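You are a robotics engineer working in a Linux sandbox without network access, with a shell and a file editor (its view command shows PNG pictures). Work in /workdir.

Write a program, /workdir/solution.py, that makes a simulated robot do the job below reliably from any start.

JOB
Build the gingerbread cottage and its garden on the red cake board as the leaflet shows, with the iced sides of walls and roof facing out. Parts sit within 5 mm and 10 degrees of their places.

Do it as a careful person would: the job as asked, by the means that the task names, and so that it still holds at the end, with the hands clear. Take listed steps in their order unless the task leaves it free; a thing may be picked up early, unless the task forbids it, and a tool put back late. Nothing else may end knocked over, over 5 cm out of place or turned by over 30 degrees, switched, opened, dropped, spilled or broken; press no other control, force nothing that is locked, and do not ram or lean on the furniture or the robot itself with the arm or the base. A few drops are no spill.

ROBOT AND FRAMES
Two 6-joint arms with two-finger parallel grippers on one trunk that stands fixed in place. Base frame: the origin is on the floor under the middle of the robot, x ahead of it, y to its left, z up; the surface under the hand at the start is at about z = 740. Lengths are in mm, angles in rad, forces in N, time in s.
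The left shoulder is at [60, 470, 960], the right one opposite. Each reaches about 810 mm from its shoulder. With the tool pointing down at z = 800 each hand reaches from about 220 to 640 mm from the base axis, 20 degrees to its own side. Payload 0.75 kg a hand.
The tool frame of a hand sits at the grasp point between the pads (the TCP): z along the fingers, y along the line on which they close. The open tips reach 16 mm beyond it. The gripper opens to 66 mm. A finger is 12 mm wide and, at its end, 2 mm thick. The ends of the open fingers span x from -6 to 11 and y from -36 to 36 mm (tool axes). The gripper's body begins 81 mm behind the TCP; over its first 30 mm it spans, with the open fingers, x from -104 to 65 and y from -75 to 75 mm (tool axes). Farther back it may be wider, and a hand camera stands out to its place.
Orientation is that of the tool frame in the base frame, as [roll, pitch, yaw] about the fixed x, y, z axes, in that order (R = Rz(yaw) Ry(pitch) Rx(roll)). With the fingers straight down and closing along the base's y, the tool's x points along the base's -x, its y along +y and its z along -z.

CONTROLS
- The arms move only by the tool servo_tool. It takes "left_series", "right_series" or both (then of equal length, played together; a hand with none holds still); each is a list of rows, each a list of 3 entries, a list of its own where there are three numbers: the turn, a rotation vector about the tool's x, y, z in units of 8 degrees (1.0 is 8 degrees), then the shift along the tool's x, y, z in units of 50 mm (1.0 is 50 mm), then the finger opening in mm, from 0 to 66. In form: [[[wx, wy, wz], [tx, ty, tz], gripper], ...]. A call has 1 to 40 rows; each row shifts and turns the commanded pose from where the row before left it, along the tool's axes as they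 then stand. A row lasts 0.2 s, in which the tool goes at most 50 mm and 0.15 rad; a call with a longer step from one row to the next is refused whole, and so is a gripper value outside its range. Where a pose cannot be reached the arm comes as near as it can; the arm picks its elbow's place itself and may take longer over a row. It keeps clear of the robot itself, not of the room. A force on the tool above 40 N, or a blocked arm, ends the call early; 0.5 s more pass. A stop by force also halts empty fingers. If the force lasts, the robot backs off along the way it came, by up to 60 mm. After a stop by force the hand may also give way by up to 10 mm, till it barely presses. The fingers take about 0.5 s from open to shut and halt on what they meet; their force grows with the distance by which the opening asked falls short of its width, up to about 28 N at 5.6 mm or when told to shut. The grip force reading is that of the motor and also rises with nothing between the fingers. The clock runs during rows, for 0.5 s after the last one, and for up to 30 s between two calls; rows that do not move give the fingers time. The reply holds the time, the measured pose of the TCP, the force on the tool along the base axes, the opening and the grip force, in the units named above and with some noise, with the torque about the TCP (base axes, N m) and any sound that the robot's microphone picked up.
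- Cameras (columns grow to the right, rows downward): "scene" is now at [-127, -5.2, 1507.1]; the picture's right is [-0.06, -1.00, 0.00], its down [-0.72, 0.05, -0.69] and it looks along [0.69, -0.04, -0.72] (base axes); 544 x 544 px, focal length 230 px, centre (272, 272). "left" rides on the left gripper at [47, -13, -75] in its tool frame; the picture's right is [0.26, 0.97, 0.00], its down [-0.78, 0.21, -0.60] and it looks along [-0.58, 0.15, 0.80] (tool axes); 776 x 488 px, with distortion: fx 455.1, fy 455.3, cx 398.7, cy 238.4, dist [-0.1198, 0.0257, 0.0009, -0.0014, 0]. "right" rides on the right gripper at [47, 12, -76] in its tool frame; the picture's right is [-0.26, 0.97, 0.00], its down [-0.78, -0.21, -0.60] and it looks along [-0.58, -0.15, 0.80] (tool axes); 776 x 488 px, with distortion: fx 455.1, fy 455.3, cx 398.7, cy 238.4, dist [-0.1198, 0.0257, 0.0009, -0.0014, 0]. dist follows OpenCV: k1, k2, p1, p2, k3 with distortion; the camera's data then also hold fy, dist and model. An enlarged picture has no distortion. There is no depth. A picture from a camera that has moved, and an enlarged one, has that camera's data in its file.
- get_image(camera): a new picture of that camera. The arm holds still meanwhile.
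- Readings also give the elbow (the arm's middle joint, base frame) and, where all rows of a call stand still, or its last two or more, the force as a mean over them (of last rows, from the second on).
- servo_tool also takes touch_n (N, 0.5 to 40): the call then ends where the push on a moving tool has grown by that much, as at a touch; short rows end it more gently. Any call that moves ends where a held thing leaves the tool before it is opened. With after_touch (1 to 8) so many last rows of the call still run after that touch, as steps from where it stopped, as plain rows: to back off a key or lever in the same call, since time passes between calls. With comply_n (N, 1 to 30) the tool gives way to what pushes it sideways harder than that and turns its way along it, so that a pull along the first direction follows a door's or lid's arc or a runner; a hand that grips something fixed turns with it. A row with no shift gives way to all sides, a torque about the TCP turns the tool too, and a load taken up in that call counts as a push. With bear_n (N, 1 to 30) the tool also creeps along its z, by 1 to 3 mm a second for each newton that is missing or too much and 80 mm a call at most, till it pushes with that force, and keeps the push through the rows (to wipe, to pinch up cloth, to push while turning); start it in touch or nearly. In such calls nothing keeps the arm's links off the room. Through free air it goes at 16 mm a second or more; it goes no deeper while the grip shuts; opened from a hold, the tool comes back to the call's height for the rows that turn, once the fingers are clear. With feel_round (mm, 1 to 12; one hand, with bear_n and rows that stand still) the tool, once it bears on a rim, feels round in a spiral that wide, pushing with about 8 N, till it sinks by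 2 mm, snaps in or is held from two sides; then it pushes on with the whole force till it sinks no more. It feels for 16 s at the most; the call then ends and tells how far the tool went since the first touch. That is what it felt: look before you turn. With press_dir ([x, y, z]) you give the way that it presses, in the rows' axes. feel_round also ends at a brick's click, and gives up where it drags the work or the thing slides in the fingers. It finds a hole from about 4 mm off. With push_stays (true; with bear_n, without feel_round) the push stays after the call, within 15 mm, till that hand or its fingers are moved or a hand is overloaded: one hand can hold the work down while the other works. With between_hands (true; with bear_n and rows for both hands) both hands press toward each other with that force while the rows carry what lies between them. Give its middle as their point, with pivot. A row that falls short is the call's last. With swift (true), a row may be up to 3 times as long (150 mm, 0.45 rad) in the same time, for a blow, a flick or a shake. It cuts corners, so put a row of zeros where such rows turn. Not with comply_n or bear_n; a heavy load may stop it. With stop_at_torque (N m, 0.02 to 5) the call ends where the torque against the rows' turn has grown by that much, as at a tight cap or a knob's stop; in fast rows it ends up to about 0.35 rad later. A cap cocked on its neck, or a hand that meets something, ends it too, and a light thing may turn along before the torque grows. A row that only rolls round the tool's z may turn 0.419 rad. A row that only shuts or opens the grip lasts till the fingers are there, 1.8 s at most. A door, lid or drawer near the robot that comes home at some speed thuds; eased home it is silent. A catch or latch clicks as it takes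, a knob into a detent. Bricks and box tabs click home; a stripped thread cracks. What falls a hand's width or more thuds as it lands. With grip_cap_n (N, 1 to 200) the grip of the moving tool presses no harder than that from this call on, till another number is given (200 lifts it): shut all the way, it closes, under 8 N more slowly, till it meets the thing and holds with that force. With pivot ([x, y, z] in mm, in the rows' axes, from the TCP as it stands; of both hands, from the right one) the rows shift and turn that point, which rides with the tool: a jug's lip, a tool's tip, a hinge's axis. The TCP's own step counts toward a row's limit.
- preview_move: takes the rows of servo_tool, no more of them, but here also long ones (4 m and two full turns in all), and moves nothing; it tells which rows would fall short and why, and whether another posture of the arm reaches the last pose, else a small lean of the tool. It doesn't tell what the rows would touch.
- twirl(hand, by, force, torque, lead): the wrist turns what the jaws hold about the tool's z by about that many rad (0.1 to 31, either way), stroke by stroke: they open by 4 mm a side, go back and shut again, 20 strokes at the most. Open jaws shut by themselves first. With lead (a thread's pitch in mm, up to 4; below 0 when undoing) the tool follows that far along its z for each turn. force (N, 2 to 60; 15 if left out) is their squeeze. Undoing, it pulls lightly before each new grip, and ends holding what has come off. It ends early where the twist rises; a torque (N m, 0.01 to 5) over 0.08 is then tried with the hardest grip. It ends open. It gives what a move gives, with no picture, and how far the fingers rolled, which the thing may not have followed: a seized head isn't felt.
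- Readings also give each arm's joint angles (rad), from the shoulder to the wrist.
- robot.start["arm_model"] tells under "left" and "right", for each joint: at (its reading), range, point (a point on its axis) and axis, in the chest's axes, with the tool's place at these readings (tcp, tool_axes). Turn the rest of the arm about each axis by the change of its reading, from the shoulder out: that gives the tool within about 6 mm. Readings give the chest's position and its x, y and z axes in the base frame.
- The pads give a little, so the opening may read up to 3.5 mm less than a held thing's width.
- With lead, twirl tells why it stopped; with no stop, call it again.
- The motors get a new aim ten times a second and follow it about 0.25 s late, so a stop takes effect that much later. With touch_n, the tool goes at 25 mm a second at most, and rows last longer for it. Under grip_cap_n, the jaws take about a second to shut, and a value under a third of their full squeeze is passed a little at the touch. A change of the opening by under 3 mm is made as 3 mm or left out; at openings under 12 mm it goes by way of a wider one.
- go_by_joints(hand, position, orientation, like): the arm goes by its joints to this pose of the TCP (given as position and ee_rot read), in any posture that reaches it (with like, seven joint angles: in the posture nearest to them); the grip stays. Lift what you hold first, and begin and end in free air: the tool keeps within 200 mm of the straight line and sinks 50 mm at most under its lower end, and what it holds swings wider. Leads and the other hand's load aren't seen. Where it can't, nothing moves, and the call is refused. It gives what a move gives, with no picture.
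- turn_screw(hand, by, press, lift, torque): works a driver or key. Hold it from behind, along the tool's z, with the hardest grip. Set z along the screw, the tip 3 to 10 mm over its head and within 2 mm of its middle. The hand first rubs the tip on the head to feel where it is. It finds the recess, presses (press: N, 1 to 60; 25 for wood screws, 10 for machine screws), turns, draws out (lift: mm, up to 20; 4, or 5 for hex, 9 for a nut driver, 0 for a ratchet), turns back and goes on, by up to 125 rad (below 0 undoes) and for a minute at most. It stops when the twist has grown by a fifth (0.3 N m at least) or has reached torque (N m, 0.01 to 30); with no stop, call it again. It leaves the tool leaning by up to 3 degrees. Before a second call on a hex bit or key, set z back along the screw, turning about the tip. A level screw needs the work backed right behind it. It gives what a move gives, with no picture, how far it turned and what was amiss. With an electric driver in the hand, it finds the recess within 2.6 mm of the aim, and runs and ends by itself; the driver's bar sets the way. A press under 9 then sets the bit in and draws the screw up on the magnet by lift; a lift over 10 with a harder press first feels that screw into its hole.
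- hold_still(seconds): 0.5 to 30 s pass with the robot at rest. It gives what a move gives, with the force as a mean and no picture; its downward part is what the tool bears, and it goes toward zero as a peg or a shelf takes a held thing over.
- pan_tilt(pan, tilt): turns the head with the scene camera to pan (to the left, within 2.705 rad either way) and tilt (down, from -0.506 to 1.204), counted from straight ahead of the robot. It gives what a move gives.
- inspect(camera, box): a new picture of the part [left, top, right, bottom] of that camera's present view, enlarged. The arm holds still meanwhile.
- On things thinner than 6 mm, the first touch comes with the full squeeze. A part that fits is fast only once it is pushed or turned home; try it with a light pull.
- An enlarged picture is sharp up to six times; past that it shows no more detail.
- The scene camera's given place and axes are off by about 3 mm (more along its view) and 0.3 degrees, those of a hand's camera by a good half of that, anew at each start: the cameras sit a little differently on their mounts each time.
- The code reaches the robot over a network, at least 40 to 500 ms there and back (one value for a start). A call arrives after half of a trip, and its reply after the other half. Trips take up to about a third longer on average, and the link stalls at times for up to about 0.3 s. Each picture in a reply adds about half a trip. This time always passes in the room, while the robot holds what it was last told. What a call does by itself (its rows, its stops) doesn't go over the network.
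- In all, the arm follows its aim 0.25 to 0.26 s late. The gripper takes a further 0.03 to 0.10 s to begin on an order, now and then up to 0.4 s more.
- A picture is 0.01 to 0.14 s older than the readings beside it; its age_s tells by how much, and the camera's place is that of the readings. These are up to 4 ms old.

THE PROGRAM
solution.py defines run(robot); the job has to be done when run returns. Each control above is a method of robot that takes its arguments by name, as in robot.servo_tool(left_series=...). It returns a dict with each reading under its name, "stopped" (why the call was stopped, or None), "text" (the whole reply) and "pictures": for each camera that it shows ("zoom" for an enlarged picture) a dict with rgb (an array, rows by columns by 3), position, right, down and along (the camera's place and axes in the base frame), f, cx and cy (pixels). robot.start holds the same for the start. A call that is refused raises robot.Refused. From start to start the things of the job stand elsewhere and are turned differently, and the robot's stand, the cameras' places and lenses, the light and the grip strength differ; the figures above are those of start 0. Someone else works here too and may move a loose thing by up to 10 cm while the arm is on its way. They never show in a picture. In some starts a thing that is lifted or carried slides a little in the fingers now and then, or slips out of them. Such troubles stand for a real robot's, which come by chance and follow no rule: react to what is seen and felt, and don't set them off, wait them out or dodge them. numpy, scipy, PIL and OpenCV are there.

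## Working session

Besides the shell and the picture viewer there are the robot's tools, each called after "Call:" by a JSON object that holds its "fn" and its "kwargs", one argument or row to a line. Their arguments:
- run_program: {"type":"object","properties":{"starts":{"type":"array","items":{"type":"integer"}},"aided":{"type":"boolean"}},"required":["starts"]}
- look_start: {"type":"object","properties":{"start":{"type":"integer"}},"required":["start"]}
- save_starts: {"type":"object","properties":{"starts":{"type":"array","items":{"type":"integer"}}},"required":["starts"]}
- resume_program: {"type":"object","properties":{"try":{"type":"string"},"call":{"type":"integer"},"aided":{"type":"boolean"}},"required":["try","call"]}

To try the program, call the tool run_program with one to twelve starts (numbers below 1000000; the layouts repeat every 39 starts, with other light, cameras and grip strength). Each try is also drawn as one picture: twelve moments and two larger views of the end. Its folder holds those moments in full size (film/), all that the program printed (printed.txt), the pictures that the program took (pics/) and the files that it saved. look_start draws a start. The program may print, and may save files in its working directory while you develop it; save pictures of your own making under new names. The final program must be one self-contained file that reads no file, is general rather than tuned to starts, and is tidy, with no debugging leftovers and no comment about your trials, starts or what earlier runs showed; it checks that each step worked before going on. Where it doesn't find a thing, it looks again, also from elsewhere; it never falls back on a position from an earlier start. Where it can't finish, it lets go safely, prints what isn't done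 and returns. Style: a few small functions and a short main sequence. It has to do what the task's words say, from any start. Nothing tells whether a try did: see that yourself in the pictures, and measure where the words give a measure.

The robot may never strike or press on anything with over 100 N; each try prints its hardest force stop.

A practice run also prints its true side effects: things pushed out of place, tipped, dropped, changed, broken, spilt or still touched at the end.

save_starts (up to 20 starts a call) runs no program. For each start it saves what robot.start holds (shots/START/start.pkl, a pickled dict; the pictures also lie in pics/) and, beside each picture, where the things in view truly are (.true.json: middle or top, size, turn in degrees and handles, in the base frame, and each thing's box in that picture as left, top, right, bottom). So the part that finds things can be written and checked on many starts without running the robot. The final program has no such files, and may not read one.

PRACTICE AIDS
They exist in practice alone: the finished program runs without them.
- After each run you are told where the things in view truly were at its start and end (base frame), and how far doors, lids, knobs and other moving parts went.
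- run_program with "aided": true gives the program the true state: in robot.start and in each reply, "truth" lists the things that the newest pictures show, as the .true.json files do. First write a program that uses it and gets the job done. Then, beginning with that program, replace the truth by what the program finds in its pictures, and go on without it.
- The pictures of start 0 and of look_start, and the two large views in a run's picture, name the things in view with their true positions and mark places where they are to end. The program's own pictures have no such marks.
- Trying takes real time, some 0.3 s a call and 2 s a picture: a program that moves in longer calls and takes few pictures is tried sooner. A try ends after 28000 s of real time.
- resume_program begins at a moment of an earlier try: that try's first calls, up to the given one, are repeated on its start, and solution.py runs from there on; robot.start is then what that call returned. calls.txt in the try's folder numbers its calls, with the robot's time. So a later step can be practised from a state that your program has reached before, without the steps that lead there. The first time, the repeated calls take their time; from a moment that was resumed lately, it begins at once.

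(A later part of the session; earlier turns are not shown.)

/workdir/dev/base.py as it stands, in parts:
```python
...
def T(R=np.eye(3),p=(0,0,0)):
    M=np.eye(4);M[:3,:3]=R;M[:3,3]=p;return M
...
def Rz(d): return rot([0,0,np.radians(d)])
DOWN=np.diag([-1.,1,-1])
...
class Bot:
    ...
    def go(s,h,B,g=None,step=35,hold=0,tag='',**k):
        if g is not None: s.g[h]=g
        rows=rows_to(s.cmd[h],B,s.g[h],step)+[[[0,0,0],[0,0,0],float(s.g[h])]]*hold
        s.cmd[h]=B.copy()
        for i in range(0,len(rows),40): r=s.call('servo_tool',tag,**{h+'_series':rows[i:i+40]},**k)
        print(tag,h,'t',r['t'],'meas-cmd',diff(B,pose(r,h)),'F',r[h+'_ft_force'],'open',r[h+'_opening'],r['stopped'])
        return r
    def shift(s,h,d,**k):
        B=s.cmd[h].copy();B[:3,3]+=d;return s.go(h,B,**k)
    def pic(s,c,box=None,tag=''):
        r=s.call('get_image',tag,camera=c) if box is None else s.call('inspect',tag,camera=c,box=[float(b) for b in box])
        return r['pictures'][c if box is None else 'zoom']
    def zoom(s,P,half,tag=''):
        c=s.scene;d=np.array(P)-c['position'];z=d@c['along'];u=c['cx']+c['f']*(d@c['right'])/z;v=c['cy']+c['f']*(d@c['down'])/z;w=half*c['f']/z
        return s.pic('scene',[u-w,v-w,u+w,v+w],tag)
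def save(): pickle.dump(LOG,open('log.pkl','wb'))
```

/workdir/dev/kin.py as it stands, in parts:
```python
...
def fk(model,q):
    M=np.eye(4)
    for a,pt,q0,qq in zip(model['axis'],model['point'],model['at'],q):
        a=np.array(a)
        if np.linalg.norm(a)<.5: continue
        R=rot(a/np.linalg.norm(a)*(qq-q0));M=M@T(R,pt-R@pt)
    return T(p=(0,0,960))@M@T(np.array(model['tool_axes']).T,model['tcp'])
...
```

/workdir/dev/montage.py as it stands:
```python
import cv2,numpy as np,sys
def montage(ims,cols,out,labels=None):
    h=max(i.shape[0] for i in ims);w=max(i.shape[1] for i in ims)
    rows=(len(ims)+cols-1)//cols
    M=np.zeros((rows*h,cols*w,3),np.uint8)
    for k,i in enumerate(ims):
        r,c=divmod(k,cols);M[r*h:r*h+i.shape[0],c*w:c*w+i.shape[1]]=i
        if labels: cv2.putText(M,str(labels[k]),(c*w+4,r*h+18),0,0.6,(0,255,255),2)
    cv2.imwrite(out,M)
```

```bash
cd /workdir; d=$(ls -d runs/* | tail -1); ls $d $d/pics; cut -c1-900 $d/printed.txt
```

```text
runs/004_start28:
calls.txt
film
film.png
log.pkl
pics
printed.txt
solution.py

runs/004_start28/pics:
000_left.json
000_left.png
000_right.json
000_right.png
000_scene.json
000_scene.png
004_zoom.json
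004_zoom.png
005_zoom.json
005_zoom.png
006_zoom.json
006_zoom.png
008_left.json
008_left.png
009_zoom.json
009_zoom.png
010_zoom.json
010_zoom.png
085_left.json
085_left.png
087_left.json
087_left.png
089_left.json
089_left.png
090_zoom.json
090_zoom.png
 right t 2.6 meas-cmd [ 1.6   0.9  -1.3   0.66  0.    0.09] F [3.6, 0.2, 1.3] open 65.9 None
 left t 5.3 meas-cmd [ 0.9  -1.5  -1.3  -0.78  0.29 -0.02] F [4.2, -0.8, 2.2] open 65.9 None
above left t 8.6 meas-cmd [-0.7   1.5   1.7  -0.03  0.4  -0.32] F [-4.6, 7.1, -1.1] open 65.9 None
t: 8.6
left_position: [399.3, 41.5, 901.7]
left_ee_rot: [-3.141, -0.007, 3.136]
left_ft_force: [-4.6, 7.1, -1.1]
left_ft_torque: [0.0, 0.06, -0.11]
left_opening: 65.9
left_grip_force: 0.1
left_joint angles: [0.899, 0.757, 0.0, 0.932, 0.007, 1.457, 0.892]
left_elbow: [215.0, 274.8, 1136.9]
right_position: [300.7, -479.2, 1047.8]
right_ee_rot: [3.124, -0.002, 3.142]
right_ft_force: [3.0, 0.8, 1.7]
right_ft_torque: [-0.03, 0.03, -0.08]
right_opening: 65.9
right_grip_force: 0.1
right_joint angles: [-0.052, -0.387, 0.0, 2.002, 0.017, 1.531, -0.054]
right_elbow: [2.0, -467.0, 1259.8]
left joints allow a turn about the tool's z of: [3.84, -2.094]
chest position: [-0.1, 0.1, 960.1]
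chest axes: [[1.0, 0.0, 0.0], [0.0, 1.0, 0.0], [0.0, 0.0, 1.0]]
head pan, tilt: [-0.07, 1.014]
t: 8.6
left_position: [399.3, 41.5, 901.7]
left_ee_rot: [-3.141, -0.007, 3.136]
left_ft_force: [-4.6, 7.1, -1.1]
left_ft_torque: [0.0, 0.06, -0.11]
left_opening: 65.9
left_grip_force: 0.1
left_joint angles: [0.899, 0.757, 0.0, 0.932, 0.007, 1.457, 0.892]
left_elbow: [215.0, 274.8, 1136.9]
right_position: [300.7, -479.2, 1047.8]
right_ee_rot: [3.124, -0.002, 3.142]
right_ft_force: [3.0, 0.8, 1.7]
right_ft_torque: [-0.03, 0.03, -0.08]
right_opening: 65.9
right_grip_force: 0.1
right_joint angles: [-0.052, -0.387, 0.0, 2.002, 0.017, 1.531, -0.054]
right_elbow: [2.0, -467.0, 1259.8]
left joints allow a turn about the tool's z of: [3.84, -2.094]
chest position: [-0.1, 0.1, 960.1]
chest axes: [[1.0, 0.0, 0.0], [0.0, 1.0, 0.0], [0.0, 0.0, 1.0]]
head pan, tilt: [-0.07, 1.014]
{'stopped': None, 'text': '0.89 times; it has an f, cx and cy of its own', '0.89 times; it has an f, cx and cy of its own': '', 'truth': [{'name': 'gingerbread side wall', 'centre': [290.0, 280.0, 785.0], 'size': [130.0, 6.0, 66.0], 'yaw': -90.0, 'tilt': 0, 'foot_top_z': [752.0, 818.0]}, {'name': 'gingerbread side wall', 'centre': [344.0, 280.0, 785.0], 'size': [130.0, 6.0, 66.0], 'yaw': -90.0, 'tilt': 0, 'foot_top_z': [752.0, 818.0]}, {'name': 'gingerbread door gable', 'centre': [506.0, 280.0, 807.0], 'size': [130.0, 6.0, 111.0], 'yaw': -90.0, 'tilt': 0, 'foot_top_z': [752.0, 863.0]}, {'name': 'gingerbread window gable', 'centre': [560.0, 280.0, 807.0], 'size': [130.0, 6.0, 111.0], 'yaw': -90.0, 'tilt': 0, 'foot_top_z': [752.0, 863.0]}, {'name': 'sugar door', 'centre': [315.0, 390.0, 773.0], 'size': [24.0, 6.0, 42.0], 'yaw': 0.0, 'tilt': 0, 'foot_top_z': [752.0, 794.0]}, {'name': 'ginge
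{'zoom': {'position': array([352.9,  27.9, 976.8]), 'right': array([-0.25,  0.97,  0.  ]), 'down': array([0.78, 0.2 , 0.59]), 'along': array([ 0.57,  0.15, -0.81]), 'f': 719.3, 'cx': 385.2, 'cy': 224.6, 'age_s': 0.043}}
zero left t 9.7 meas-cmd [ 0.2   0.2   1.   -0.09  0.4  -0.32] F [-5.5, 7.2, -1.5] open 65.9 None
zero left t 10.5 meas-cmd [ 0.2   0.1   1.   -0.09  0.4  -0.32] F [-5.4, 7.1, -0.2] open 65.9 None
zero left t 11.2 meas-cmd [ 0.3   0.1   1.   -0.09  0.4  -0.32] F [-5.0, 7.8, -1.2] open 65.9 None
ax0 1 left t 12.0 meas-cmd [-0.5  -0.3   1.4  -0.09  0.4  -0.32] F [-5.8, 7.6, -0.6] open 65.9 None
     pos [400.5, 39.7, 901.4] [0.899, 0.768, 0.0, 0.915, 0.007, 1.463, 0.894]
ax0 1 left t 12.8 meas-cmd [-1.3  -0.7   0.7  -0.09  0.4  -0.32] F [-5.3, 7.4, -1.1] open 65.9 None
     pos [400.7, 39.3, 900.7] [0.899, 0.77, 0.0, 0.913, 0.007, 1.463, 0.894]
ax0 1 left t 13.5 meas-cmd [-1.7  -1.4   1.4  -0.09  0.4  -0.32] F [-5.5, 7.5, -0.6] open 65.9 None
     pos [401.3, 38.6, 901.4] [0.899, 0.775, 0.0, 0.902, 0.007, 1.47, 0.894]
ax0 1 left t 14.3 meas-cmd [-2.5  -1.5   1.5  -0.09  0.4  -0.32] F [-7.1, 7.9, -0.6] open 65.9 None
     pos [401.5, 38.5, 901.5] [0.899, 0.775, 0.0, 0.901, 0.007, 1.47, 0.894]
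ax0 1 left t 15.1 meas-cmd [-3.2  -1.9   1.3  -0.03  0.4  -0.32] F [-6.6, 8.2, -1.1] open 65.9 None
     pos [401.8, 38.1, 901.3] [0.899, 0.778, 0.0, 0.895, 0.007, 1.473, 0.894]
ax0 1 left t 15.8 meas-cmd [-4.1  -2.1   1.8  -0.09  0.4  -0.32] F [-6.2, 7.1, -1.5] open 65.9 None
     pos [401.9, 37.9, 901.8] [0.899, 0.78, 0.0, 0.892, 0.007, 1.475, 0.894]
ax0 -1 left t 16.6 meas-cmd [-3.   -2.1   1.8  -0.09  0.4  -0.21] F [-5.7, 7.1, -0.7] open 65.9 None
     pos [402.0, 37.9, 901.8] [0.899, 0.78, 0.0, 0.892, 0.007, 1.475, 0.894]
ax0 -1 left t 17.4 meas-cmd [-1.9  -2.2   1.8  -0.09  0.4  -0.21] F [-3.6, 4.1, 0.6] open 65.9 None
     pos [402.1, 37.8, 901.8] [0.899, 0.78, 0.0, 0.89, 0.007, 1.475, 0.894]
ax0 -1 left t 18.1 meas-cmd [-0.4  -2.6   1.7  -0.21  0.29 -0.21] F [0.0, -0.1, 0.2] open 65.9 None
     pos [402.6, 37.4, 901.7] [0.899, 0.78, 0.0, 0.89, 0.007, 1.471, 0.894]
ax0 -1 left t 18.9 meas-cmd [ 0.2  -1.9  -0.7  -0.09  0.29 -0.21] F [2.9, -2.8, 0.9] open 65.9 None
     pos [402.2, 38.1, 899.3] [0.899, 0.78, 0.0, 0.897, 0.007, 1.466, 0.894]
ax0 -1 left t 19.7 meas-cmd [ 1.1  -1.8  -1.8   0.03  0.4  -0.21] F [4.1, -4.7, 1.2] open 65.9 None
     pos [402.1, 38.2, 898.2] [0.899, 0.78, 0.0, 0.901, 0.007, 1.464, 0.894]
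ax0 -1 left t 20.5 meas-cmd [ 1.2  -0.8  -4.7   0.21  0.63 -0.21] F [4.8, -4.4, 0.0] open 65.9 None
     pos [401.2, 39.2, 895.3] [0.899, 0.78, 0.0, 0.911, 0.007, 1.459, 0.894]
ax0 -1 left t 21.4 meas-cmd [ 1.4  -0.1  -6.6   0.26  0.69 -0.21] F [4.7, -6.0, 0.2] open 65.9 None
     pos [400.4, 39.9, 893.4] [0.899, 0.78, 0.0, 0.918, 0.007, 1.456, 0.894]
ax0 -1 left t 22.1 meas-cmd [ 2.1   0.1  -7.1   0.38  0.69 -0.09] F [6.1, -7.1, 0.0] open 65.9 None
     pos [400.1, 40.1, 892.9] [0.899, 0.78, 0.0, 0.92, 0.007, 1.456, 0.895]
ax0 -1 left t 22.9 meas-cmd [ 2.1  -0.5  -7.1   0.38  0.69 -0.09] F [5.6, -7.7, 0.7] open 65.9 None
     pos [399.1, 39.5, 892.9] [0.902, 0.78, 0.0, 0.92, 0.007, 1.456, 0.897]
ax0 -1 left t 23.7 meas-cmd [ 1.6   0.3  -9.6   0.61  0.92 -0.1 ] F [7.5, -8.7, 0.1] open 65.9 None
     pos [397.6, 40.3, 890.4] [0.902, 0.78, 0.0, 0.93, 0.007, 1.452, 0.899]
ax0 1 left t 24.4 meas-cmd [  0.5    0.4  -10.     0.72   0.92  -0.1 ] F [8.0, -9.3, -0.9] open 65.9 None
     pos [397.5, 40.4, 890.0] [0.902, 0.78, 0.0, 0.932, 0.007, 1.45, 0.899]
ax0 1 left t 25.2 meas-cmd [-0.9   0.9  -9.9   0.78  1.09 -0.1 ] F [0.9, -0.5, -2.2] open 65.9 None
     pos [397.1, 40.9, 890.1] [0.902, 0.778, 0.0, 0.932, 0.007, 1.454, 0.899]
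ax0 1 left t 26.0 meas-cmd [-1.9   0.8  -8.8   0.78  1.03 -0.1 ] F [-2.2, 1.6, -1.6] open 65.9 None
     pos [397.1, 40.8, 891.2] [0.902, 0.778, 0.0, 0.929, 0.007, 1.457, 0.899]
ax0 1 left t 26.7 meas-cmd [-2.   -0.5  -6.4   0.49  0.8  -0.09] F [-3.3, 3.7, -1.3] open 65.9 None
     pos [398.0, 39.5, 893.6] [0.902, 0.778, 0.0, 0.922, 0.007, 1.459, 0.899]
ax1 1 left t 27.5 meas-cmd [-1.9  -1.5  -6.3   0.49  0.8  -0.09] F [0.4, -1.0, -0.5] open 65.9 None
     pos [398.1, 39.5, 893.7] [0.902, 0.778, 0.0, 0.922, 0.007, 1.459, 0.899]
ax1 1 left t 28.3 meas-cmd [-1.6  -2.8  -6.9   0.44  0.69 -0.09] F [5.5, -7.3, -0.6] open 65.9 None
     pos [398.4, 39.2, 893.1] [0.902, 0.778, 0.0, 0.923, 0.007, 1.454, 0.899]
ax1 1 left t 29.0 meas-cmd [-2.4  -2.6  -9.6   0.66  0.92 -0.1 ] F [7.3, -9.7, -0.3] open 65.9 None
     pos [397.6, 40.4, 890.4] [0.902, 0.778, 0.0, 0.932, 0.007, 1.45, 0.899]
ax1 1 left t 29.8 meas-cmd [-2.5  -3.3  -9.7   0.66  0.92 -0.1 ] F [7.3, -8.9, -0.5] open 65.9 None
     pos [397.5, 40.7, 890.3] [0.902, 0.777, 0.0, 0.934, 0.007, 1.45, 0.899]
ax1 1 left t 30.6 meas-cmd [-3.3  -3.5  -9.9   0.66  0.92 -0.1 ] F [7.5, -8.6, 0.5] open 65.9 None
     pos [396.7, 41.5, 890.1] [0.902, 0.771, 0.0, 0.944, 0.007, 1.445, 0.899]
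ax1 1 left t 31.3 meas-cmd [ -3.4   -3.   -10.3    0.67   1.03  -0.1 ] F [6.4, -8.9, -0.8] open 65.9 None
     pos [396.6, 43.0, 889.7] [0.901, 0.768, 0.0, 0.955, 0.007, 1.44, 0.897]
ax1 -1 left t 32.1 meas-cmd [ -3.6   -1.5  -10.3    0.84   1.03  -0.1 ] F [1.3, -2.4, -2.0] open 65.9 None
     pos [396.4, 43.5, 889.7] [0.901, 0.766, 0.0, 0.955, 0.007, 1.442, 0.897]
ax1 -1 left t 32.9 meas-cmd [-3.7  -0.4  -9.3   0.78  1.09 -0.1 ] F [-1.8, 1.9, -2.1] open 65.9 None
     pos [396.3, 43.6, 890.7] [0.901, 0.766, 0.0, 0.953, 0.007, 1.445, 0.897]
ax1 -1 left t 33.6 meas-cmd [-3.2  -0.2  -7.5   0.72  0.92 -0.1 ] F [-3.2, 3.9, -1.3] open 65.9 None
     pos [396.8, 42.8, 892.5] [0.901, 0.766, 0.0, 0.946, 0.007, 1.449, 0.897]
ax1 -1 left t 34.4 meas-cmd [-2.3   0.2  -5.3   0.49  0.8  -0.09] F [-3.4, 4.8, -1.1] open 65.9 None
     pos [397.7, 42.2, 894.7] [0.901, 0.766, 0.0, 0.941, 0.007, 1.45, 0.897]
ax1 -1 left t 35.2 meas-cmd [-1.8   0.3  -3.2   0.32  0.57 -0.09] F [-3.9, 4.9, -0.8] open 65.9 None
     pos [398.2, 41.3, 896.8] [0.901, 0.766, 0.0, 0.934, 0.005, 1.454, 0.897]
ax1 -1 left t 35.9 meas-cmd [-1.4   0.9  -2.5   0.21  0.57 -0.09] F [-5.4, 5.5, -1.5] open 65.9 None
     pos [398.6, 40.9, 897.5] [0.901, 0.766, 0.0, 0.93, 0.005, 1.456, 0.897]
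ax1 -1 left t 36.7 meas-cmd [ 0.    0.3   1.2  -0.09  0.29 -0.09] F [-5.3, 7.8, -0.8] open 65.9 None
     pos [400.0, 39.3, 901.2] [0.901, 0.768, 0.0, 0.915, 0.005, 1.463, 0.897]
ax1 -1 left t 37.5 meas-cmd [ 0.1   1.1   1.4  -0.09  0.29 -0.09] F [-5.8, 7.6, -1.0] open 65.9 None
     pos [400.1, 39.1, 901.4] [0.901, 0.77, 0.0, 0.913, 0.005, 1.464, 0.897]
ax1 -1 left t 38.2 meas-cmd [ 0.1   1.3   1.3   0.02  0.4  -0.09] F [-6.3, 7.9, -1.3] open 65.9 None
     pos [400.1, 38.3, 901.3] [0.901, 0.773, 0.0, 0.906, 0.005, 1.468, 0.899]
ax1 -1 left t 39.0 meas-cmd [ 0.8   1.4   0.7   0.02  0.4  -0.09] F [-5.4, 8.2, -1.2] open 65.9 None
     pos [400.8, 37.4, 900.7] [0.901, 0.778, 0.0, 0.895, 0.005, 1.471, 0.899]
ax1 1 left t 39.8 meas-cmd [ 0.8   0.3   0.7   0.02  0.4  -0.09] F [-3.3, 6.4, -0.7] open 65.9 None
     pos [400.8, 37.3, 900.7] [0.901, 0.778, 0.0, 0.895, 0.005, 1.471, 0.899]
ax1 1 left t 40.5 meas-cmd [ 1.2  -1.1   0.7  -0.21  0.29 -0.09] F [2.1, -2.5, -0.2] open 65.9 None
     pos [401.2, 36.9, 900.7] [0.901, 0.78, 0.0, 0.895, 0.005, 1.468, 0.899]
ax1 1 left t 41.3 meas-cmd [ 1.1  -2.1   0.2  -0.21  0.29 -0.09] F [3.0, -3.8, 1.5] open 65.9 None
     pos [401.1, 36.9, 900.2] [0.901, 0.78, 0.0, 0.897, 0.005, 1.466, 0.899]
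ax1 1 left t 42.1 meas-cmd [ 0.6  -2.   -2.4   0.09  0.4  -0.09] F [4.0, -5.0, 0.5] open 65.9 None
     pos [400.6, 38.0, 897.6] [0.901, 0.78, 0.0, 0.906, 0.005, 1.463, 0.899]
ax2 1 left t 42.8 meas-cmd [ 0.2  -1.6  -4.1   0.09  0.52 -0.09] F [4.3, -5.2, 0.9] open 65.9 None
     pos [400.2, 38.4, 896.9] [0.901, 0.78, 0.0, 0.908, 0.005, 1.463, 0.899]
ax2 1 left t 43.6 meas-cmd [-0.2  -1.2  -5.1   0.26  0.63 -0.09] F [2.3, -2.7, -0.8] open 65.9 None
     pos [399.8, 38.8, 896.9] [0.901, 0.78, 0.0, 0.908, 0.005, 1.464, 0.899]
ax2 1 left t 44.4 meas-cmd [-0.6  -0.7  -6.    0.44  0.74 -0.09] F [0.6, -0.4, -1.3] open 65.9 None
     pos [399.4, 39.3, 897.0] [0.901, 0.778, 0.0, 0.908, 0.005, 1.468, 0.899]
ax2 1 left t 45.1 meas-cmd [-0.7  -0.6  -6.9   0.44  0.74 -0.09] F [3.5, -4.0, -0.3] open 65.9 None
     pos [399.3, 39.4, 897.1] [0.901, 0.778, 0.0, 0.908, 0.005, 1.47, 0.899]
ax2 1 left t 45.9 meas-cmd [-1.1   0.1  -7.9   0.61  0.8  -0.1 ] F [-0.7, -0.8, -2.3] open 65.9 None
     pos [398.9, 40.1, 897.1] [0.901, 0.778, 0.0, 0.908, 0.005, 1.471, 0.899]
ax2 1 left t 46.6 meas-cmd [-1.4   0.5  -8.6   0.72  0.97 -0.1 ] F [-3.0, 3.1, -2.3] open 65.9 None
     pos [398.6, 40.5, 897.4] [0.901, 0.778, 0.0, 0.908, 0.005, 1.477, 0.899]
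ax2 -1 left t 47.4 meas-cmd [-1.4   0.4  -7.4   0.72  0.92 -0.1 ] F [-2.2, 1.8, -1.8] open 65.9 None
     pos [398.6, 40.4, 897.6] [0.901, 0.778, 0.0, 0.908, 0.005, 1.477, 0.899]
ax2 -1 left t 48.2 meas-cmd [-0.9  -0.5  -6.3   0.49  0.69 -0.09] F [3.3, -3.7, -0.5] open 65.9 None
     pos [399.1, 39.5, 897.7] [0.901, 0.778, 0.0, 0.908, 0.005, 1.471, 0.899]
ax2 -1 left t 48.9 meas-cmd [-0.8  -0.7  -5.2   0.38  0.69 -0.09] F [2.6, -2.8, 0.3] open 65.9 None
     pos [399.2, 39.3, 897.8] [0.901, 0.778, 0.0, 0.908, 0.005, 1.47, 0.899]
ax2 -1 left t 49.7 meas-cmd [-0.6  -1.   -4.2   0.32  0.63 -0.09] F [2.1, -3.3, 1.4] open 65.9 None
     pos [399.4, 39.0, 897.8] [0.901, 0.778, 0.0, 0.908, 0.005, 1.468, 0.899]
ax2 -1 left t 50.5 meas-cmd [ 0.1  -1.8  -3.2   0.09  0.52 -0.09] F [4.1, -5.4, 1.7] open 65.9 None
     pos [400.1, 38.2, 897.8] [0.902, 0.778, 0.0, 0.908, 0.005, 1.464, 0.899]
ax2 -1 left t 51.2 meas-cmd [ 0.3  -2.   -2.5   0.09  0.4  -0.09] F [3.8, -5.0, 0.6] open 65.9 None
     pos [400.3, 38.0, 897.5] [0.902, 0.778, 0.0, 0.908, 0.005, 1.461, 0.899]
ax2 -1 left t 52.0 meas-cmd [ 0.6  -2.   -1.5  -0.03  0.29 -0.09] F [3.9, -4.3, 0.8] open 65.9 None
     pos [400.6, 38.0, 897.5] [0.902, 0.778, 0.0, 0.909, 0.005, 1.459, 0.899]
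ax2 -1 left t 52.8 meas-cmd [ 0.3  -2.   -2.    0.03  0.4  -0.09] F [3.3, -5.0, 1.1] open 65.9 None
     pos [400.3, 38.0, 896.0] [0.902, 0.778, 0.0, 0.913, 0.005, 1.454, 0.899]
ax2 -1 left t 53.5 meas-cmd [ 0.   -1.7  -2.    0.09  0.4  -0.09] F [3.8, -5.6, 0.9] open 65.9 None
     pos [400.0, 38.3, 895.0] [0.902, 0.778, 0.0, 0.916, 0.005, 1.452, 0.899]
ax2 -1 left t 54.3 meas-cmd [ 0.2  -1.9  -1.2   0.03  0.4  -0.09] F [3.3, -4.4, 0.7] open 65.9 None
     pos [400.2, 38.1, 894.8] [0.902, 0.778, 0.0, 0.918, 0.005, 1.45, 0.899]
ax2 1 left t 55.1 meas-cmd [ 0.1  -1.8  -2.3   0.03  0.4  -0.09] F [1.4, -1.8, -0.7] open 65.9 None
     pos [400.1, 38.2, 894.7] [0.902, 0.778, 0.0, 0.918, 0.005, 1.45, 0.899]
ax2 1 left t 55.8 meas-cmd [-0.2  -1.5  -3.3   0.09  0.52 -0.09] F [0.9, -1.7, -0.6] open 65.9 None
     pos [399.8, 38.5, 894.7] [0.902, 0.778, 0.0, 0.918, 0.005, 1.452, 0.899]
ax2 1 left t 56.6 meas-cmd [-0.3  -1.3  -4.2   0.21  0.52 -0.09] F [2.2, -4.0, 0.2] open 65.9 None
     pos [399.7, 38.7, 894.8] [0.902, 0.778, 0.0, 0.918, 0.005, 1.454, 0.899]
ax2 1 left t 57.4 meas-cmd [-1.   -0.6  -5.3   0.44  0.69 -0.09] F [-1.3, 1.9, -1.6] open 65.9 None
     pos [399.0, 39.4, 894.7] [0.902, 0.777, 0.0, 0.918, 0.005, 1.459, 0.899]
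 left t 59.1 meas-cmd [-0.4  -1.   -5.6   0.21  0.52 -0.09] F [5.6, -7.4, 0.2] open 0.0 None
 left t 60.6 meas-cmd [-0.3  -1.1  -6.3   0.09  0.52 -0.09] F [5.0, -6.9, 0.2] open 6.1 None
 left t 62.5 meas-cmd [-1.7   0.6  -5.2   0.61  0.92 -0.1 ] F [-2.6, 3.7, -1.3] open 24.8 None
[('servo_tool', 2.2), ('servo_tool', 2.38), ('inspect', 0.85), ('inspect', 0.48), ('inspect', 0.49), ('servo_tool', 2.83), ('get_image', 0.89), ('inspect', 0.91), ('inspect', 0.93), ('servo_tool', 0.72), ('servo_tool', 0.71), ('servo_tool', 0.93), ('servo_tool', 0.75), ('servo_tool', 0.65), ('servo_tool', 0.68), ('servo_tool', 0.72), ('servo_tool', 0.68), ('servo_tool', 0.73), ('servo_tool', 0.88), ('servo_tool', 0.57), ('servo_tool', 0.65), ('servo_tool', 0.87), ('servo_tool', 0.63), ('servo_tool', 0.66), ('servo_tool', 0.67), ('servo_tool', 0.85), ('servo_tool', 0.68), ('servo_tool', 0.63), ('servo_tool', 0.65), ('servo_tool', 0.7), ('servo_tool', 0.74), ('servo_tool', 0.69), ('servo_tool', 0.93), ('servo_tool', 0.75), ('servo_tool', 0.64), ('servo_tool', 0.64), ('servo_tool', 0.63), ('servo_tool', 0.58), ('servo_tool', 0.7), ('servo_tool', 1.12), ('servo_tool', 0.85), ('servo_tool', 0
```

```bash
cd /workdir; python3 -c "
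import sys,glob;sys.path.insert(0,'dev')
from montage import *
d='runs/004_start28/pics/'
ims=[cv2.imread(d+x+'.png') for x in ['008_left','009_zoom','085_left','087_left','089_left','010_zoom']]
print([i.shape for i in ims])
montage(ims,2,'tmp/a.png')
ims=[cv2.imread(d+x+'.png') for x in ['004_zoom','005_zoom','006_zoom','090_zoom']]
montage(ims,2,'tmp/b.png')
"; cat runs/004_start28/pics/009_zoom.json runs/004_start28/pics/010_zoom.json
```

```text
[(488, 776, 3), (487, 776, 3), (488, 776, 3), (488, 776, 3), (488, 776, 3), (487, 776, 3)]
{"position": [352.9, 27.8, 977.1], "right": [-0.2521, 0.9677, 0.0023], "down": [0.7815, 0.2022, 0.5903], "along": [0.5708, 0.1505, -0.8072], "f": 404.0, "cx": 397.8, "cy": 238.6, "age_s": 0.032}{"position": [352.9, 27.9, 976.8], "right": [-0.252, 0.9677, 0.0021], "down": [0.7814, 0.2022, 0.5904], "along": [0.571, 0.1504, -0.8071], "f": 719.3, "cx": 385.2, "cy": 224.6, "age_s": 0.043}
```

View /workdir/tmp/a.png

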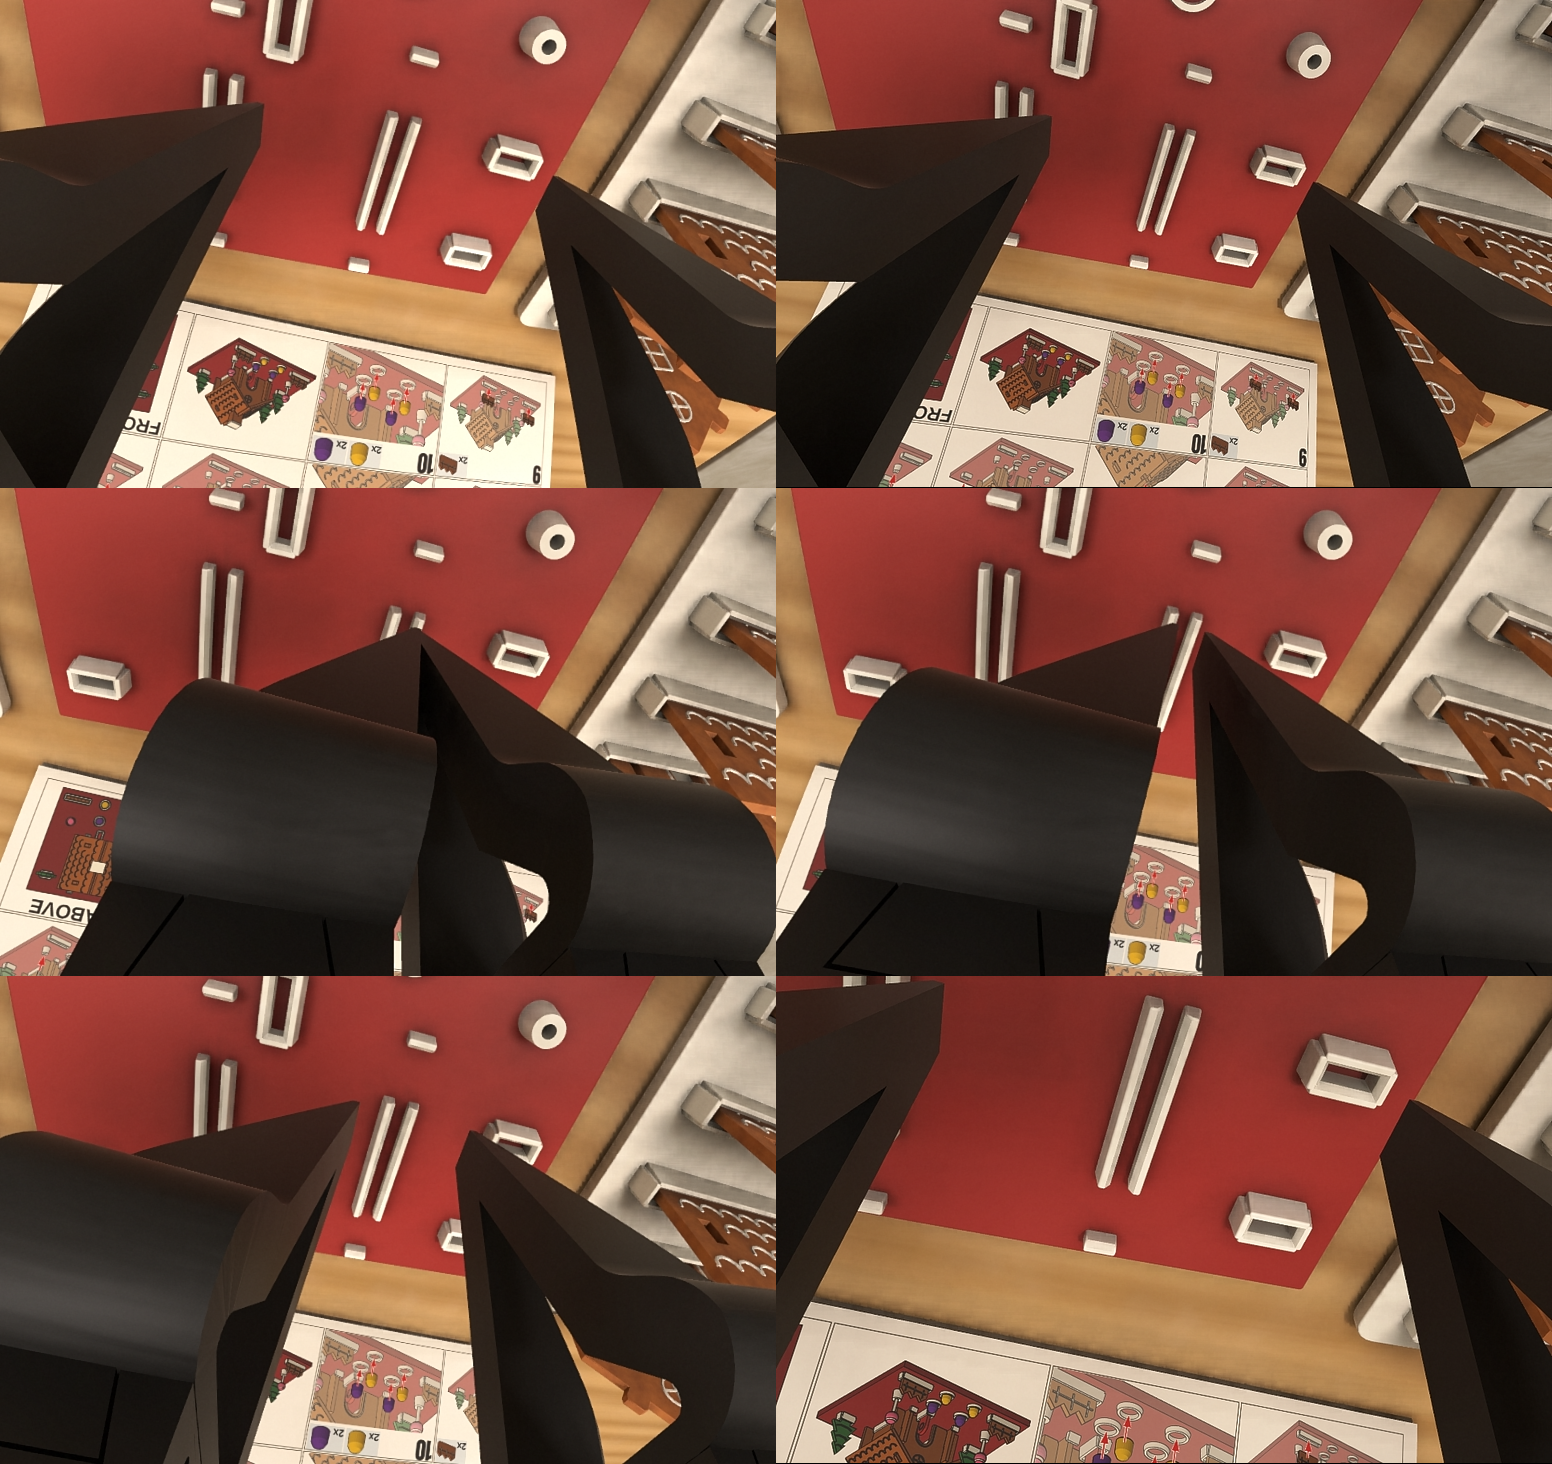

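View /workdir/tmp/b.png

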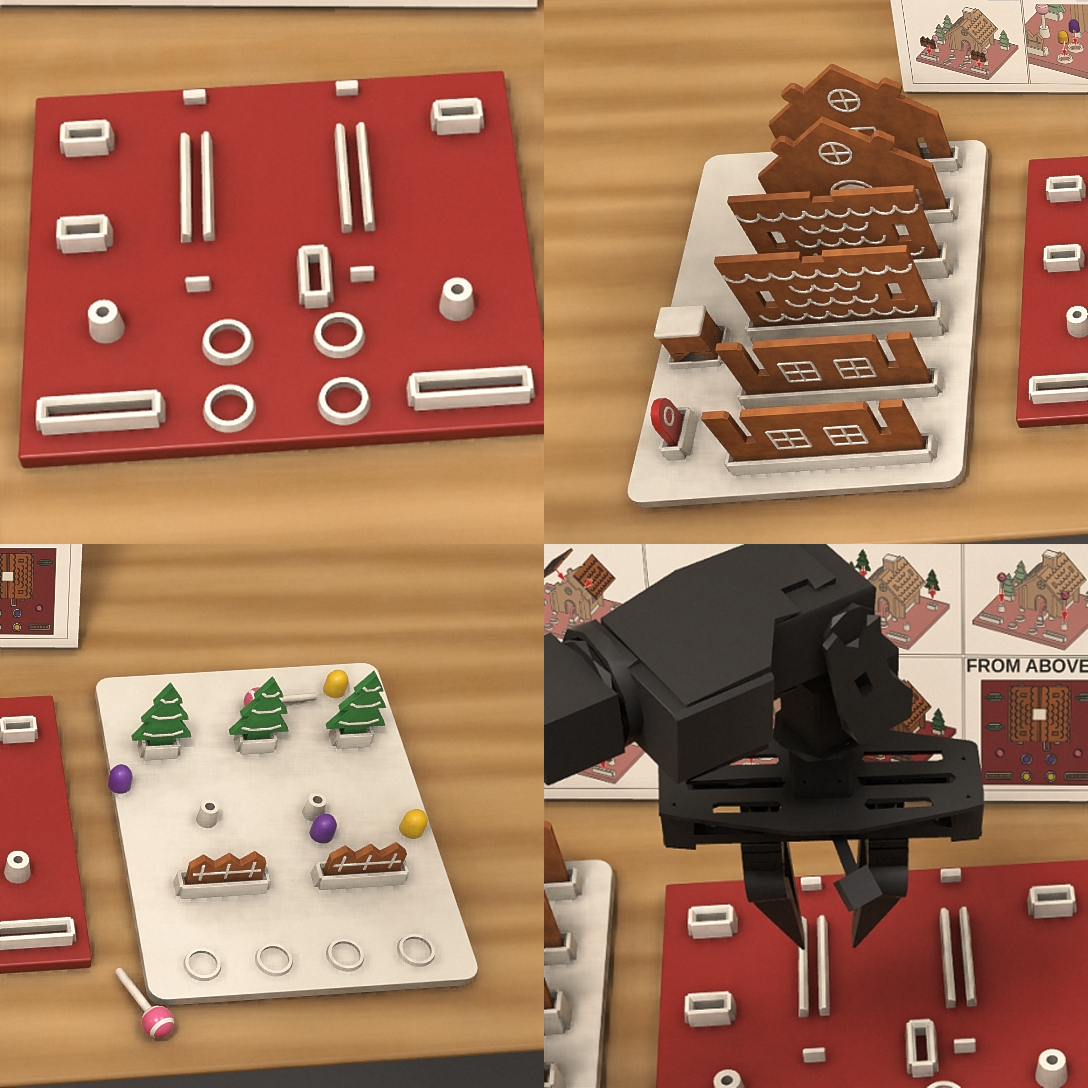

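```bash
cd /workdir; cat > dev/vt.py <<'E'
import numpy as np,cv2,json,glob,pickle,sys
sys.path.insert(0,'/workdir/dev')
from montage import montage
np.set_printoptions(precision=2,suppress=True,linewidth=200)
def load(path):
    c=json.load(open(path+'.json'));c={k:(np.array(v) if isinstance(v,list) else v) for k,v in c.items()}
    c['rgb']=cv2.imread(path+'.png')[...,::-1].copy();return c
def proj(c,P):
    d=np.asarray(P,float)-c['position'];z=d@c['along']
    return np.stack([c['cx']+c['f']*(d@c['right'])/z,c['cy']+c['f']*(d@c['down'])/z],-1)
def back(c,uv,z):
    uv=np.asarray(uv,float);d=c['along']+((uv[...,:1]-c['cx'])*c['right']+(uv[...,1:]-c['cy'])*c['down'])/c['f']
    return c['position']+d*((z-c['position'][2])/d[...,2:])
def rect(c,o,ex,ey,w,h,s):
    U,V=np.meshgrid((np.arange(int(w*s))+.5)/s-w/2,h/2-(np.arange(int(h*s))+.5)/s)
    uv=proj(c,np.array(o)+U[...,None]*np.array(ex)+V[...,None]*np.array(ey)).astype(np.float32)-.5
    return cv2.remap(c['rgb'],uv[...,0],uv[...,1],cv2.INTER_CUBIC)[...,::-1].copy()
def grid(im,w,h,s,step=10):
    im=im.copy()
    for u in np.arange(-(w//2//step)*step,w/2,step):
        x=int((u+w/2)*s);cv2.line(im,(x,0),(x,8),(0,255,255),1);cv2.putText(im,str(int(u)),(x-8,20),0,.3,(0,255,255),1)
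        for v in np.arange(-(h//2//step)*step,h/2,step): cv2.circle(im,(x,int((h/2-v)*s)),1,(255,255,0),-1)
    for v in np.arange(-(h//2//step)*step,h/2,step):
        y=int((h/2-v)*s);cv2.putText(im,str(int(v)),(2,y+3),0,.3,(0,255,255),1)
    return im
E
python3 - <<'E'
import sys;sys.path.insert(0,'/workdir/dev')
from vt import *
c=load('/workdir/runs/004_start28/pics/004_zoom')
print(back(c,[[37,99],[503,71],[19,457]],752))
print(back(c,[[105,307],[457,286]],772))
c=load('/workdir/runs/003_start0/pics/010_zoom')
print(back(c,np.array([[597,174],[961,160],[595,433],[1021,413]])-[544,0],752))
L=pickle.load(open('/workdir/runs/004_start28/log.pkl','rb'))
from kin import *
from scipy.optimize import least_squares
m=pickle.load(open('/workdir/shots/28/start.pkl','rb'))['arm_model']['left']
for e in L[5:]:
    if e['name']!='servo_tool': continue
    q=np.array(e['r']['left_joint angles'])
    def f(x):
        M=fk(m,x);B=e['cmd']['left'];return np.r_[M[:3,3]-B[:3,3],200*Rot.from_matrix(M[:3,:3]@B[:3,:3].T).as_rotvec(),x[2]]
    qc=least_squares(f,q).x
    print(e['tag'].ljust(7),np.round(1000*(q-qc))[[0,1,3,4,5,6]],np.round(1000*q)[[0,1,3,4,5,6]])
E
```

```text
[[ 555.14  153.87  752.  ]
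 [ 557.93 -122.8   752.  ]
 [ 309.45  153.24  752.  ]]
[[386.5  107.9  772.  ]
 [387.05 -78.69 772.  ]]
[[ 714.71   56.33  752.  ]
 [ 712.62 -223.77  752.  ]
 [ 464.89   56.07  752.  ]
 [ 463.35 -222.13  752.  ]]
above   [-3. -6.  5.  7.  5. -9.] [ 899.  757.  932.    7. 1457.  892.]
zero    [-3.  1. -5.  7.  7. -9.] [ 899.  764.  922.    7. 1459.  892.]
zero    [-3.  1. -7.  7.  7. -9.] [ 899.  764.  920.    7. 1459.  892.]
zero    [-3.  1. -7.  7.  7. -9.] [ 899.  764.  920.    7. 1459.  892.]
ax0 1   [-1.  2. -7.  7.  9. -5.] [ 899.  768.  915.    7. 1463.  894.]
ax0 1   [ 0.  0. -3.  7.  6. -4.] [ 899.  770.  913.    7. 1463.  894.]
ax0 1   [ 2.  2. -8.  7. 11. -2.] [ 899.  775.  902.    7. 1470.  894.]
ax0 1   [ 3. -1. -4.  7.  8. -1.] [ 899.  775.  901.    7. 1470.  894.]
ax0 1   [ 4. -1. -4.  7.  8.  0.] [ 899.  778.  895.    7. 1473.  894.]
ax0 1   [ 6. -2. -1.  7.  8.  2.] [ 899.  780.  892.    7. 1475.  894.]
ax0 -1  [ 4.  1. -7.  7. 10.  0.] [ 899.  780.  892.    7. 1475.  894.]
ax0 -1  [  3.   4. -15.   7.  13.  -1.] [ 899.  780.  890.    7. 1475.  894.]
ax0 -1  [  2.   7. -20.   7.  12.  -2.] [ 899.  780.  890.    7. 1471.  894.]
ax0 -1  [  0.  10. -19.   7.   9.  -4.] [ 899.  780.  897.    7. 1466.  894.]
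ax0 -1  [ -1.  14. -21.   7.  10.  -5.] [ 899.  780.  901.    7. 1464.  894.]
ax0 -1  [ -3.  17. -16.   7.   7.  -7.] [ 899.  780.  911.    7. 1459.  894.]
ax0 -1  [ -4.  20. -15.   7.   7.  -8.] [ 899.  780.  918.    7. 1456.  894.]
ax0 -1  [ -6.  23. -18.   7.   9.  -9.] [ 899.  780.  920.    7. 1456.  895.]
ax0 -1  [ -4.  26. -24.   7.  12.  -8.] [ 902.  780.  920.    7. 1456.  897.]
ax0 -1  [ -5.  28. -19.   7.  10.  -7.] [ 902.  780.  930.    7. 1452.  899.]
ax0 1   [ -4.  26. -12.   7.   6.  -6.] [ 902.  780.  932.    7. 1450.  899.]
ax0 1   [-3. 21. -6.  7.  7. -5.] [ 902.  778.  932.    7. 1454.  899.]
ax0 1   [-1. 18. -4.  7.  8. -3.] [ 902.  778.  929.    7. 1457.  899.]
ax0 1   [ 0. 15. -5.  7.  7. -2.] [ 902.  778.  922.    7. 1459.  899.]
ax1 1   [  1.  18. -12.   7.  11.  -1.] [ 902.  778.  922.    7. 1459.  899.]
ax1 1   [  3.  22. -18.   7.   9.   1.] [ 902.  778.  923.    7. 1454.  899.]
ax1 1   [  4.  26. -16.   7.   8.   2.] [ 902.  778.  932.    7. 1450.  899.]
ax1 1   [  5.  29. -21.   7.  11.   3.] [ 902.  777.  934.    7. 1450.  899.]
ax1 1   [  6.  26. -17.   7.   9.   4.] [ 902.  771.  944.    7. 1445.  899.]
ax1 1   [  6.  27. -13.   7.   7.   3.] [ 901.  768.  955.    7. 1440.  897.]
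ax1 -1  [ 5. 21. -6.  7.  6.  2.] [ 901.  766.  955.    7. 1442.  897.]
ax1 -1  [ 4. 18. -2.  7.  6.  1.] [ 901.  766.  953.    7. 1445.  897.]
ax1 -1  [ 3. 14. -2.  7.  7. -0.] [ 901.  766.  946.    7. 1449.  897.]
ax1 -1  [ 2. 10. -0.  7.  5. -1.] [ 901.  766.  941.    7. 1450.  897.]
ax1 -1  [ 0.  6. -0.  5.  6. -3.] [ 901.  766.  934.    5. 1454.  897.]
ax1 -1  [-1.  3.  3.  5.  4. -4.] [ 901.  766.  930.    5. 1456.  897.]
ax1 -1  [-2.  1. -5.  5.  8. -5.] [ 901.  768.  915.    5. 1463.  897.]
ax1 -1  [-3. -1.  0.  5.  6. -6.] [ 901.  770.  913.    5. 1464.  897.]
ax1 -1  [-4. -2.  0.  5.  7. -5.] [ 901.  773.  906.    5. 1468.  899.]
ax1 -1  [-5. -1. -3.  5.  6. -6.] [ 901.  778.  895.    5. 1471.  899.]
ax1 1   [ -4.   3. -11.   5.  10.  -5.] [ 901.  778.  895.    5. 1471.  899.]
ax1 1   [ -3.   9. -18.   5.  10.  -4.] [ 901.  780.  895.    5. 1468.  899.]
ax1 1   [ -2.  13. -23.   5.  11.  -3.] [ 901.  780.  897.    5. 1466.  899.]
ax1 1   [ -1.  17. -21.   5.  11.  -2.] [ 901.  780.  906.    5. 1463.  899.]
ax2 1   [ -1.  17. -17.   5.   8.  -2.] [ 901.  780.  908.    5. 1463.  899.]
ax2 1   [ -1.  18. -15.   5.   7.  -2.] [ 901.  780.  908.    5. 1464.  899.]
ax2 1   [ -1.  16. -12.   5.   8.  -2.] [ 901.  778.  908.    5. 1468.  899.]
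ax2 1   [ -1.  17. -10.   5.   7.  -2.] [ 901.  778.  908.    5. 1470.  899.]
ax2 1   [-1. 17. -7.  5.  5. -2.] [ 901.  778.  908.    5. 1471.  899.]
ax2 1   [-1. 18. -5.  5.  8. -2.] [ 901.  778.  908.    5. 1477.  899.]
ax2 -1  [-1. 17. -7.  5. 11. -2.] [ 901.  778.  908.    5. 1477.  899.]
ax2 -1  [ -1.  17. -10.   5.   8.  -2.] [ 901.  778.  908.    5. 1471.  899.]
ax2 -1  [ -1.  16. -12.   5.  10.  -2.] [ 901.  778.  908.    5. 1470.  899.]
ax2 -1  [ -1.  16. -15.   5.  11.  -2.] [ 901.  778.  908.    5. 1468.  899.]
ax2 -1  [  0.  15. -17.   5.   9.  -2.] [ 902.  778.  908.    5. 1464.  899.]
ax2 -1  [  0.  15. -19.   5.   9.  -2.] [ 902.  778.  908.    5. 1461.  899.]
ax2 -1  [  0.  14. -20.   5.  10.  -2.] [ 902.  778.  909.    5. 1459.  899.]
ax2 -1  [  0.  13. -19.   5.   8.  -2.] [ 902.  778.  913.    5. 1454.  899.]
ax2 -1  [  0.  13. -18.   5.   9.  -2.] [ 902.  778.  916.    5. 1452.  899.]
ax2 -1  [  0.  12. -18.   5.  10.  -2.] [ 902.  778.  918.    5. 1450.  899.]
ax2 1   [  0.  13. -16.   5.   7.  -2.] [ 902.  778.  918.    5. 1450.  899.]
ax2 1   [  0.  13. -14.   5.   6.  -2.] [ 902.  778.  918.    5. 1452.  899.]
ax2 1   [  0.  14. -11.   5.   5.  -2.] [ 902.  778.  918.    5. 1454.  899.]
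ax2 1   [ 0. 14. -9.  5.  7. -2.] [ 902.  777.  918.    5. 1459.  899.]
        [ 0. 14. -7.  5.  0. -2.] [ 902.  777.  920.    5. 1452.  899.]
        [ 0. 14. -4.  5. -3. -2.] [ 902.  777.  923.    5. 1449.  899.]
        [ 0. 14. -7.  5. 12. -2.] [ 902.  777.  920.    5. 1464.  899.]
```

```bash
cd /workdir; cat > dev/e2.py <<'E'
def run(robot):
    b=Bot(robot);b.scene=robot.start['pictures']['scene']
    b.go('left',T(Rz(90)@DOWN,[290,280,900]),g=40)
    b.go('right',T(Rz(90)@DOWN,[387,-79,860]),g=50)
    b.zoom([420,20,750],170,'board')
    b.zoom([430,300,780],200,'rack')
    b.pic('right');b.pic('left')
    b.go('right',T(Rz(90)@DOWN,[387,-79,777]),step=15)
    b.pic('right')
    b.go('right',b.cmd['right'],g=0,hold=2)
    for i in range(3): b.shift('right',[-10,0,0],step=3)
    b.zoom([420,20,750],170,'board')
    b.shift('right',[30,0,0],step=5)
    b.go('right',b.cmd['right'],g=50,hold=2)
    b.shift('right',[0,0,100])
    b.go('right',T(DOWN,[350,-200,950]),g=66)
    b.go('left',T(Rz(90)@DOWN,[290,280,808]),step=15)
    b.pic('left')
    b.go('left',b.cmd['left'],g=0,hold=2)
    print(b.last['left_grip_force'])
    for i in range(3): b.shift('left',[0,10,0],step=3)
    b.zoom([430,300,780],200,'rack')
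    b.shift('left',[0,-30,0],step=5)
    b.shift('left',[0,0,100],step=10)
    b.pic('left')
    b.zoom([290,280,880],90,'wall')
    b.zoom([430,300,780],200,'rack')
    b.go('left',T(Rz(0)@DOWN,[478,60,850]),step=25)
    b.pic('left')
    b.zoom([470,20,800],150,'board')
    print(b.last['truth'][:3])
    save()
E
cat dev/base.py dev/e2.py > solution.py
```

```text
(no output)
```

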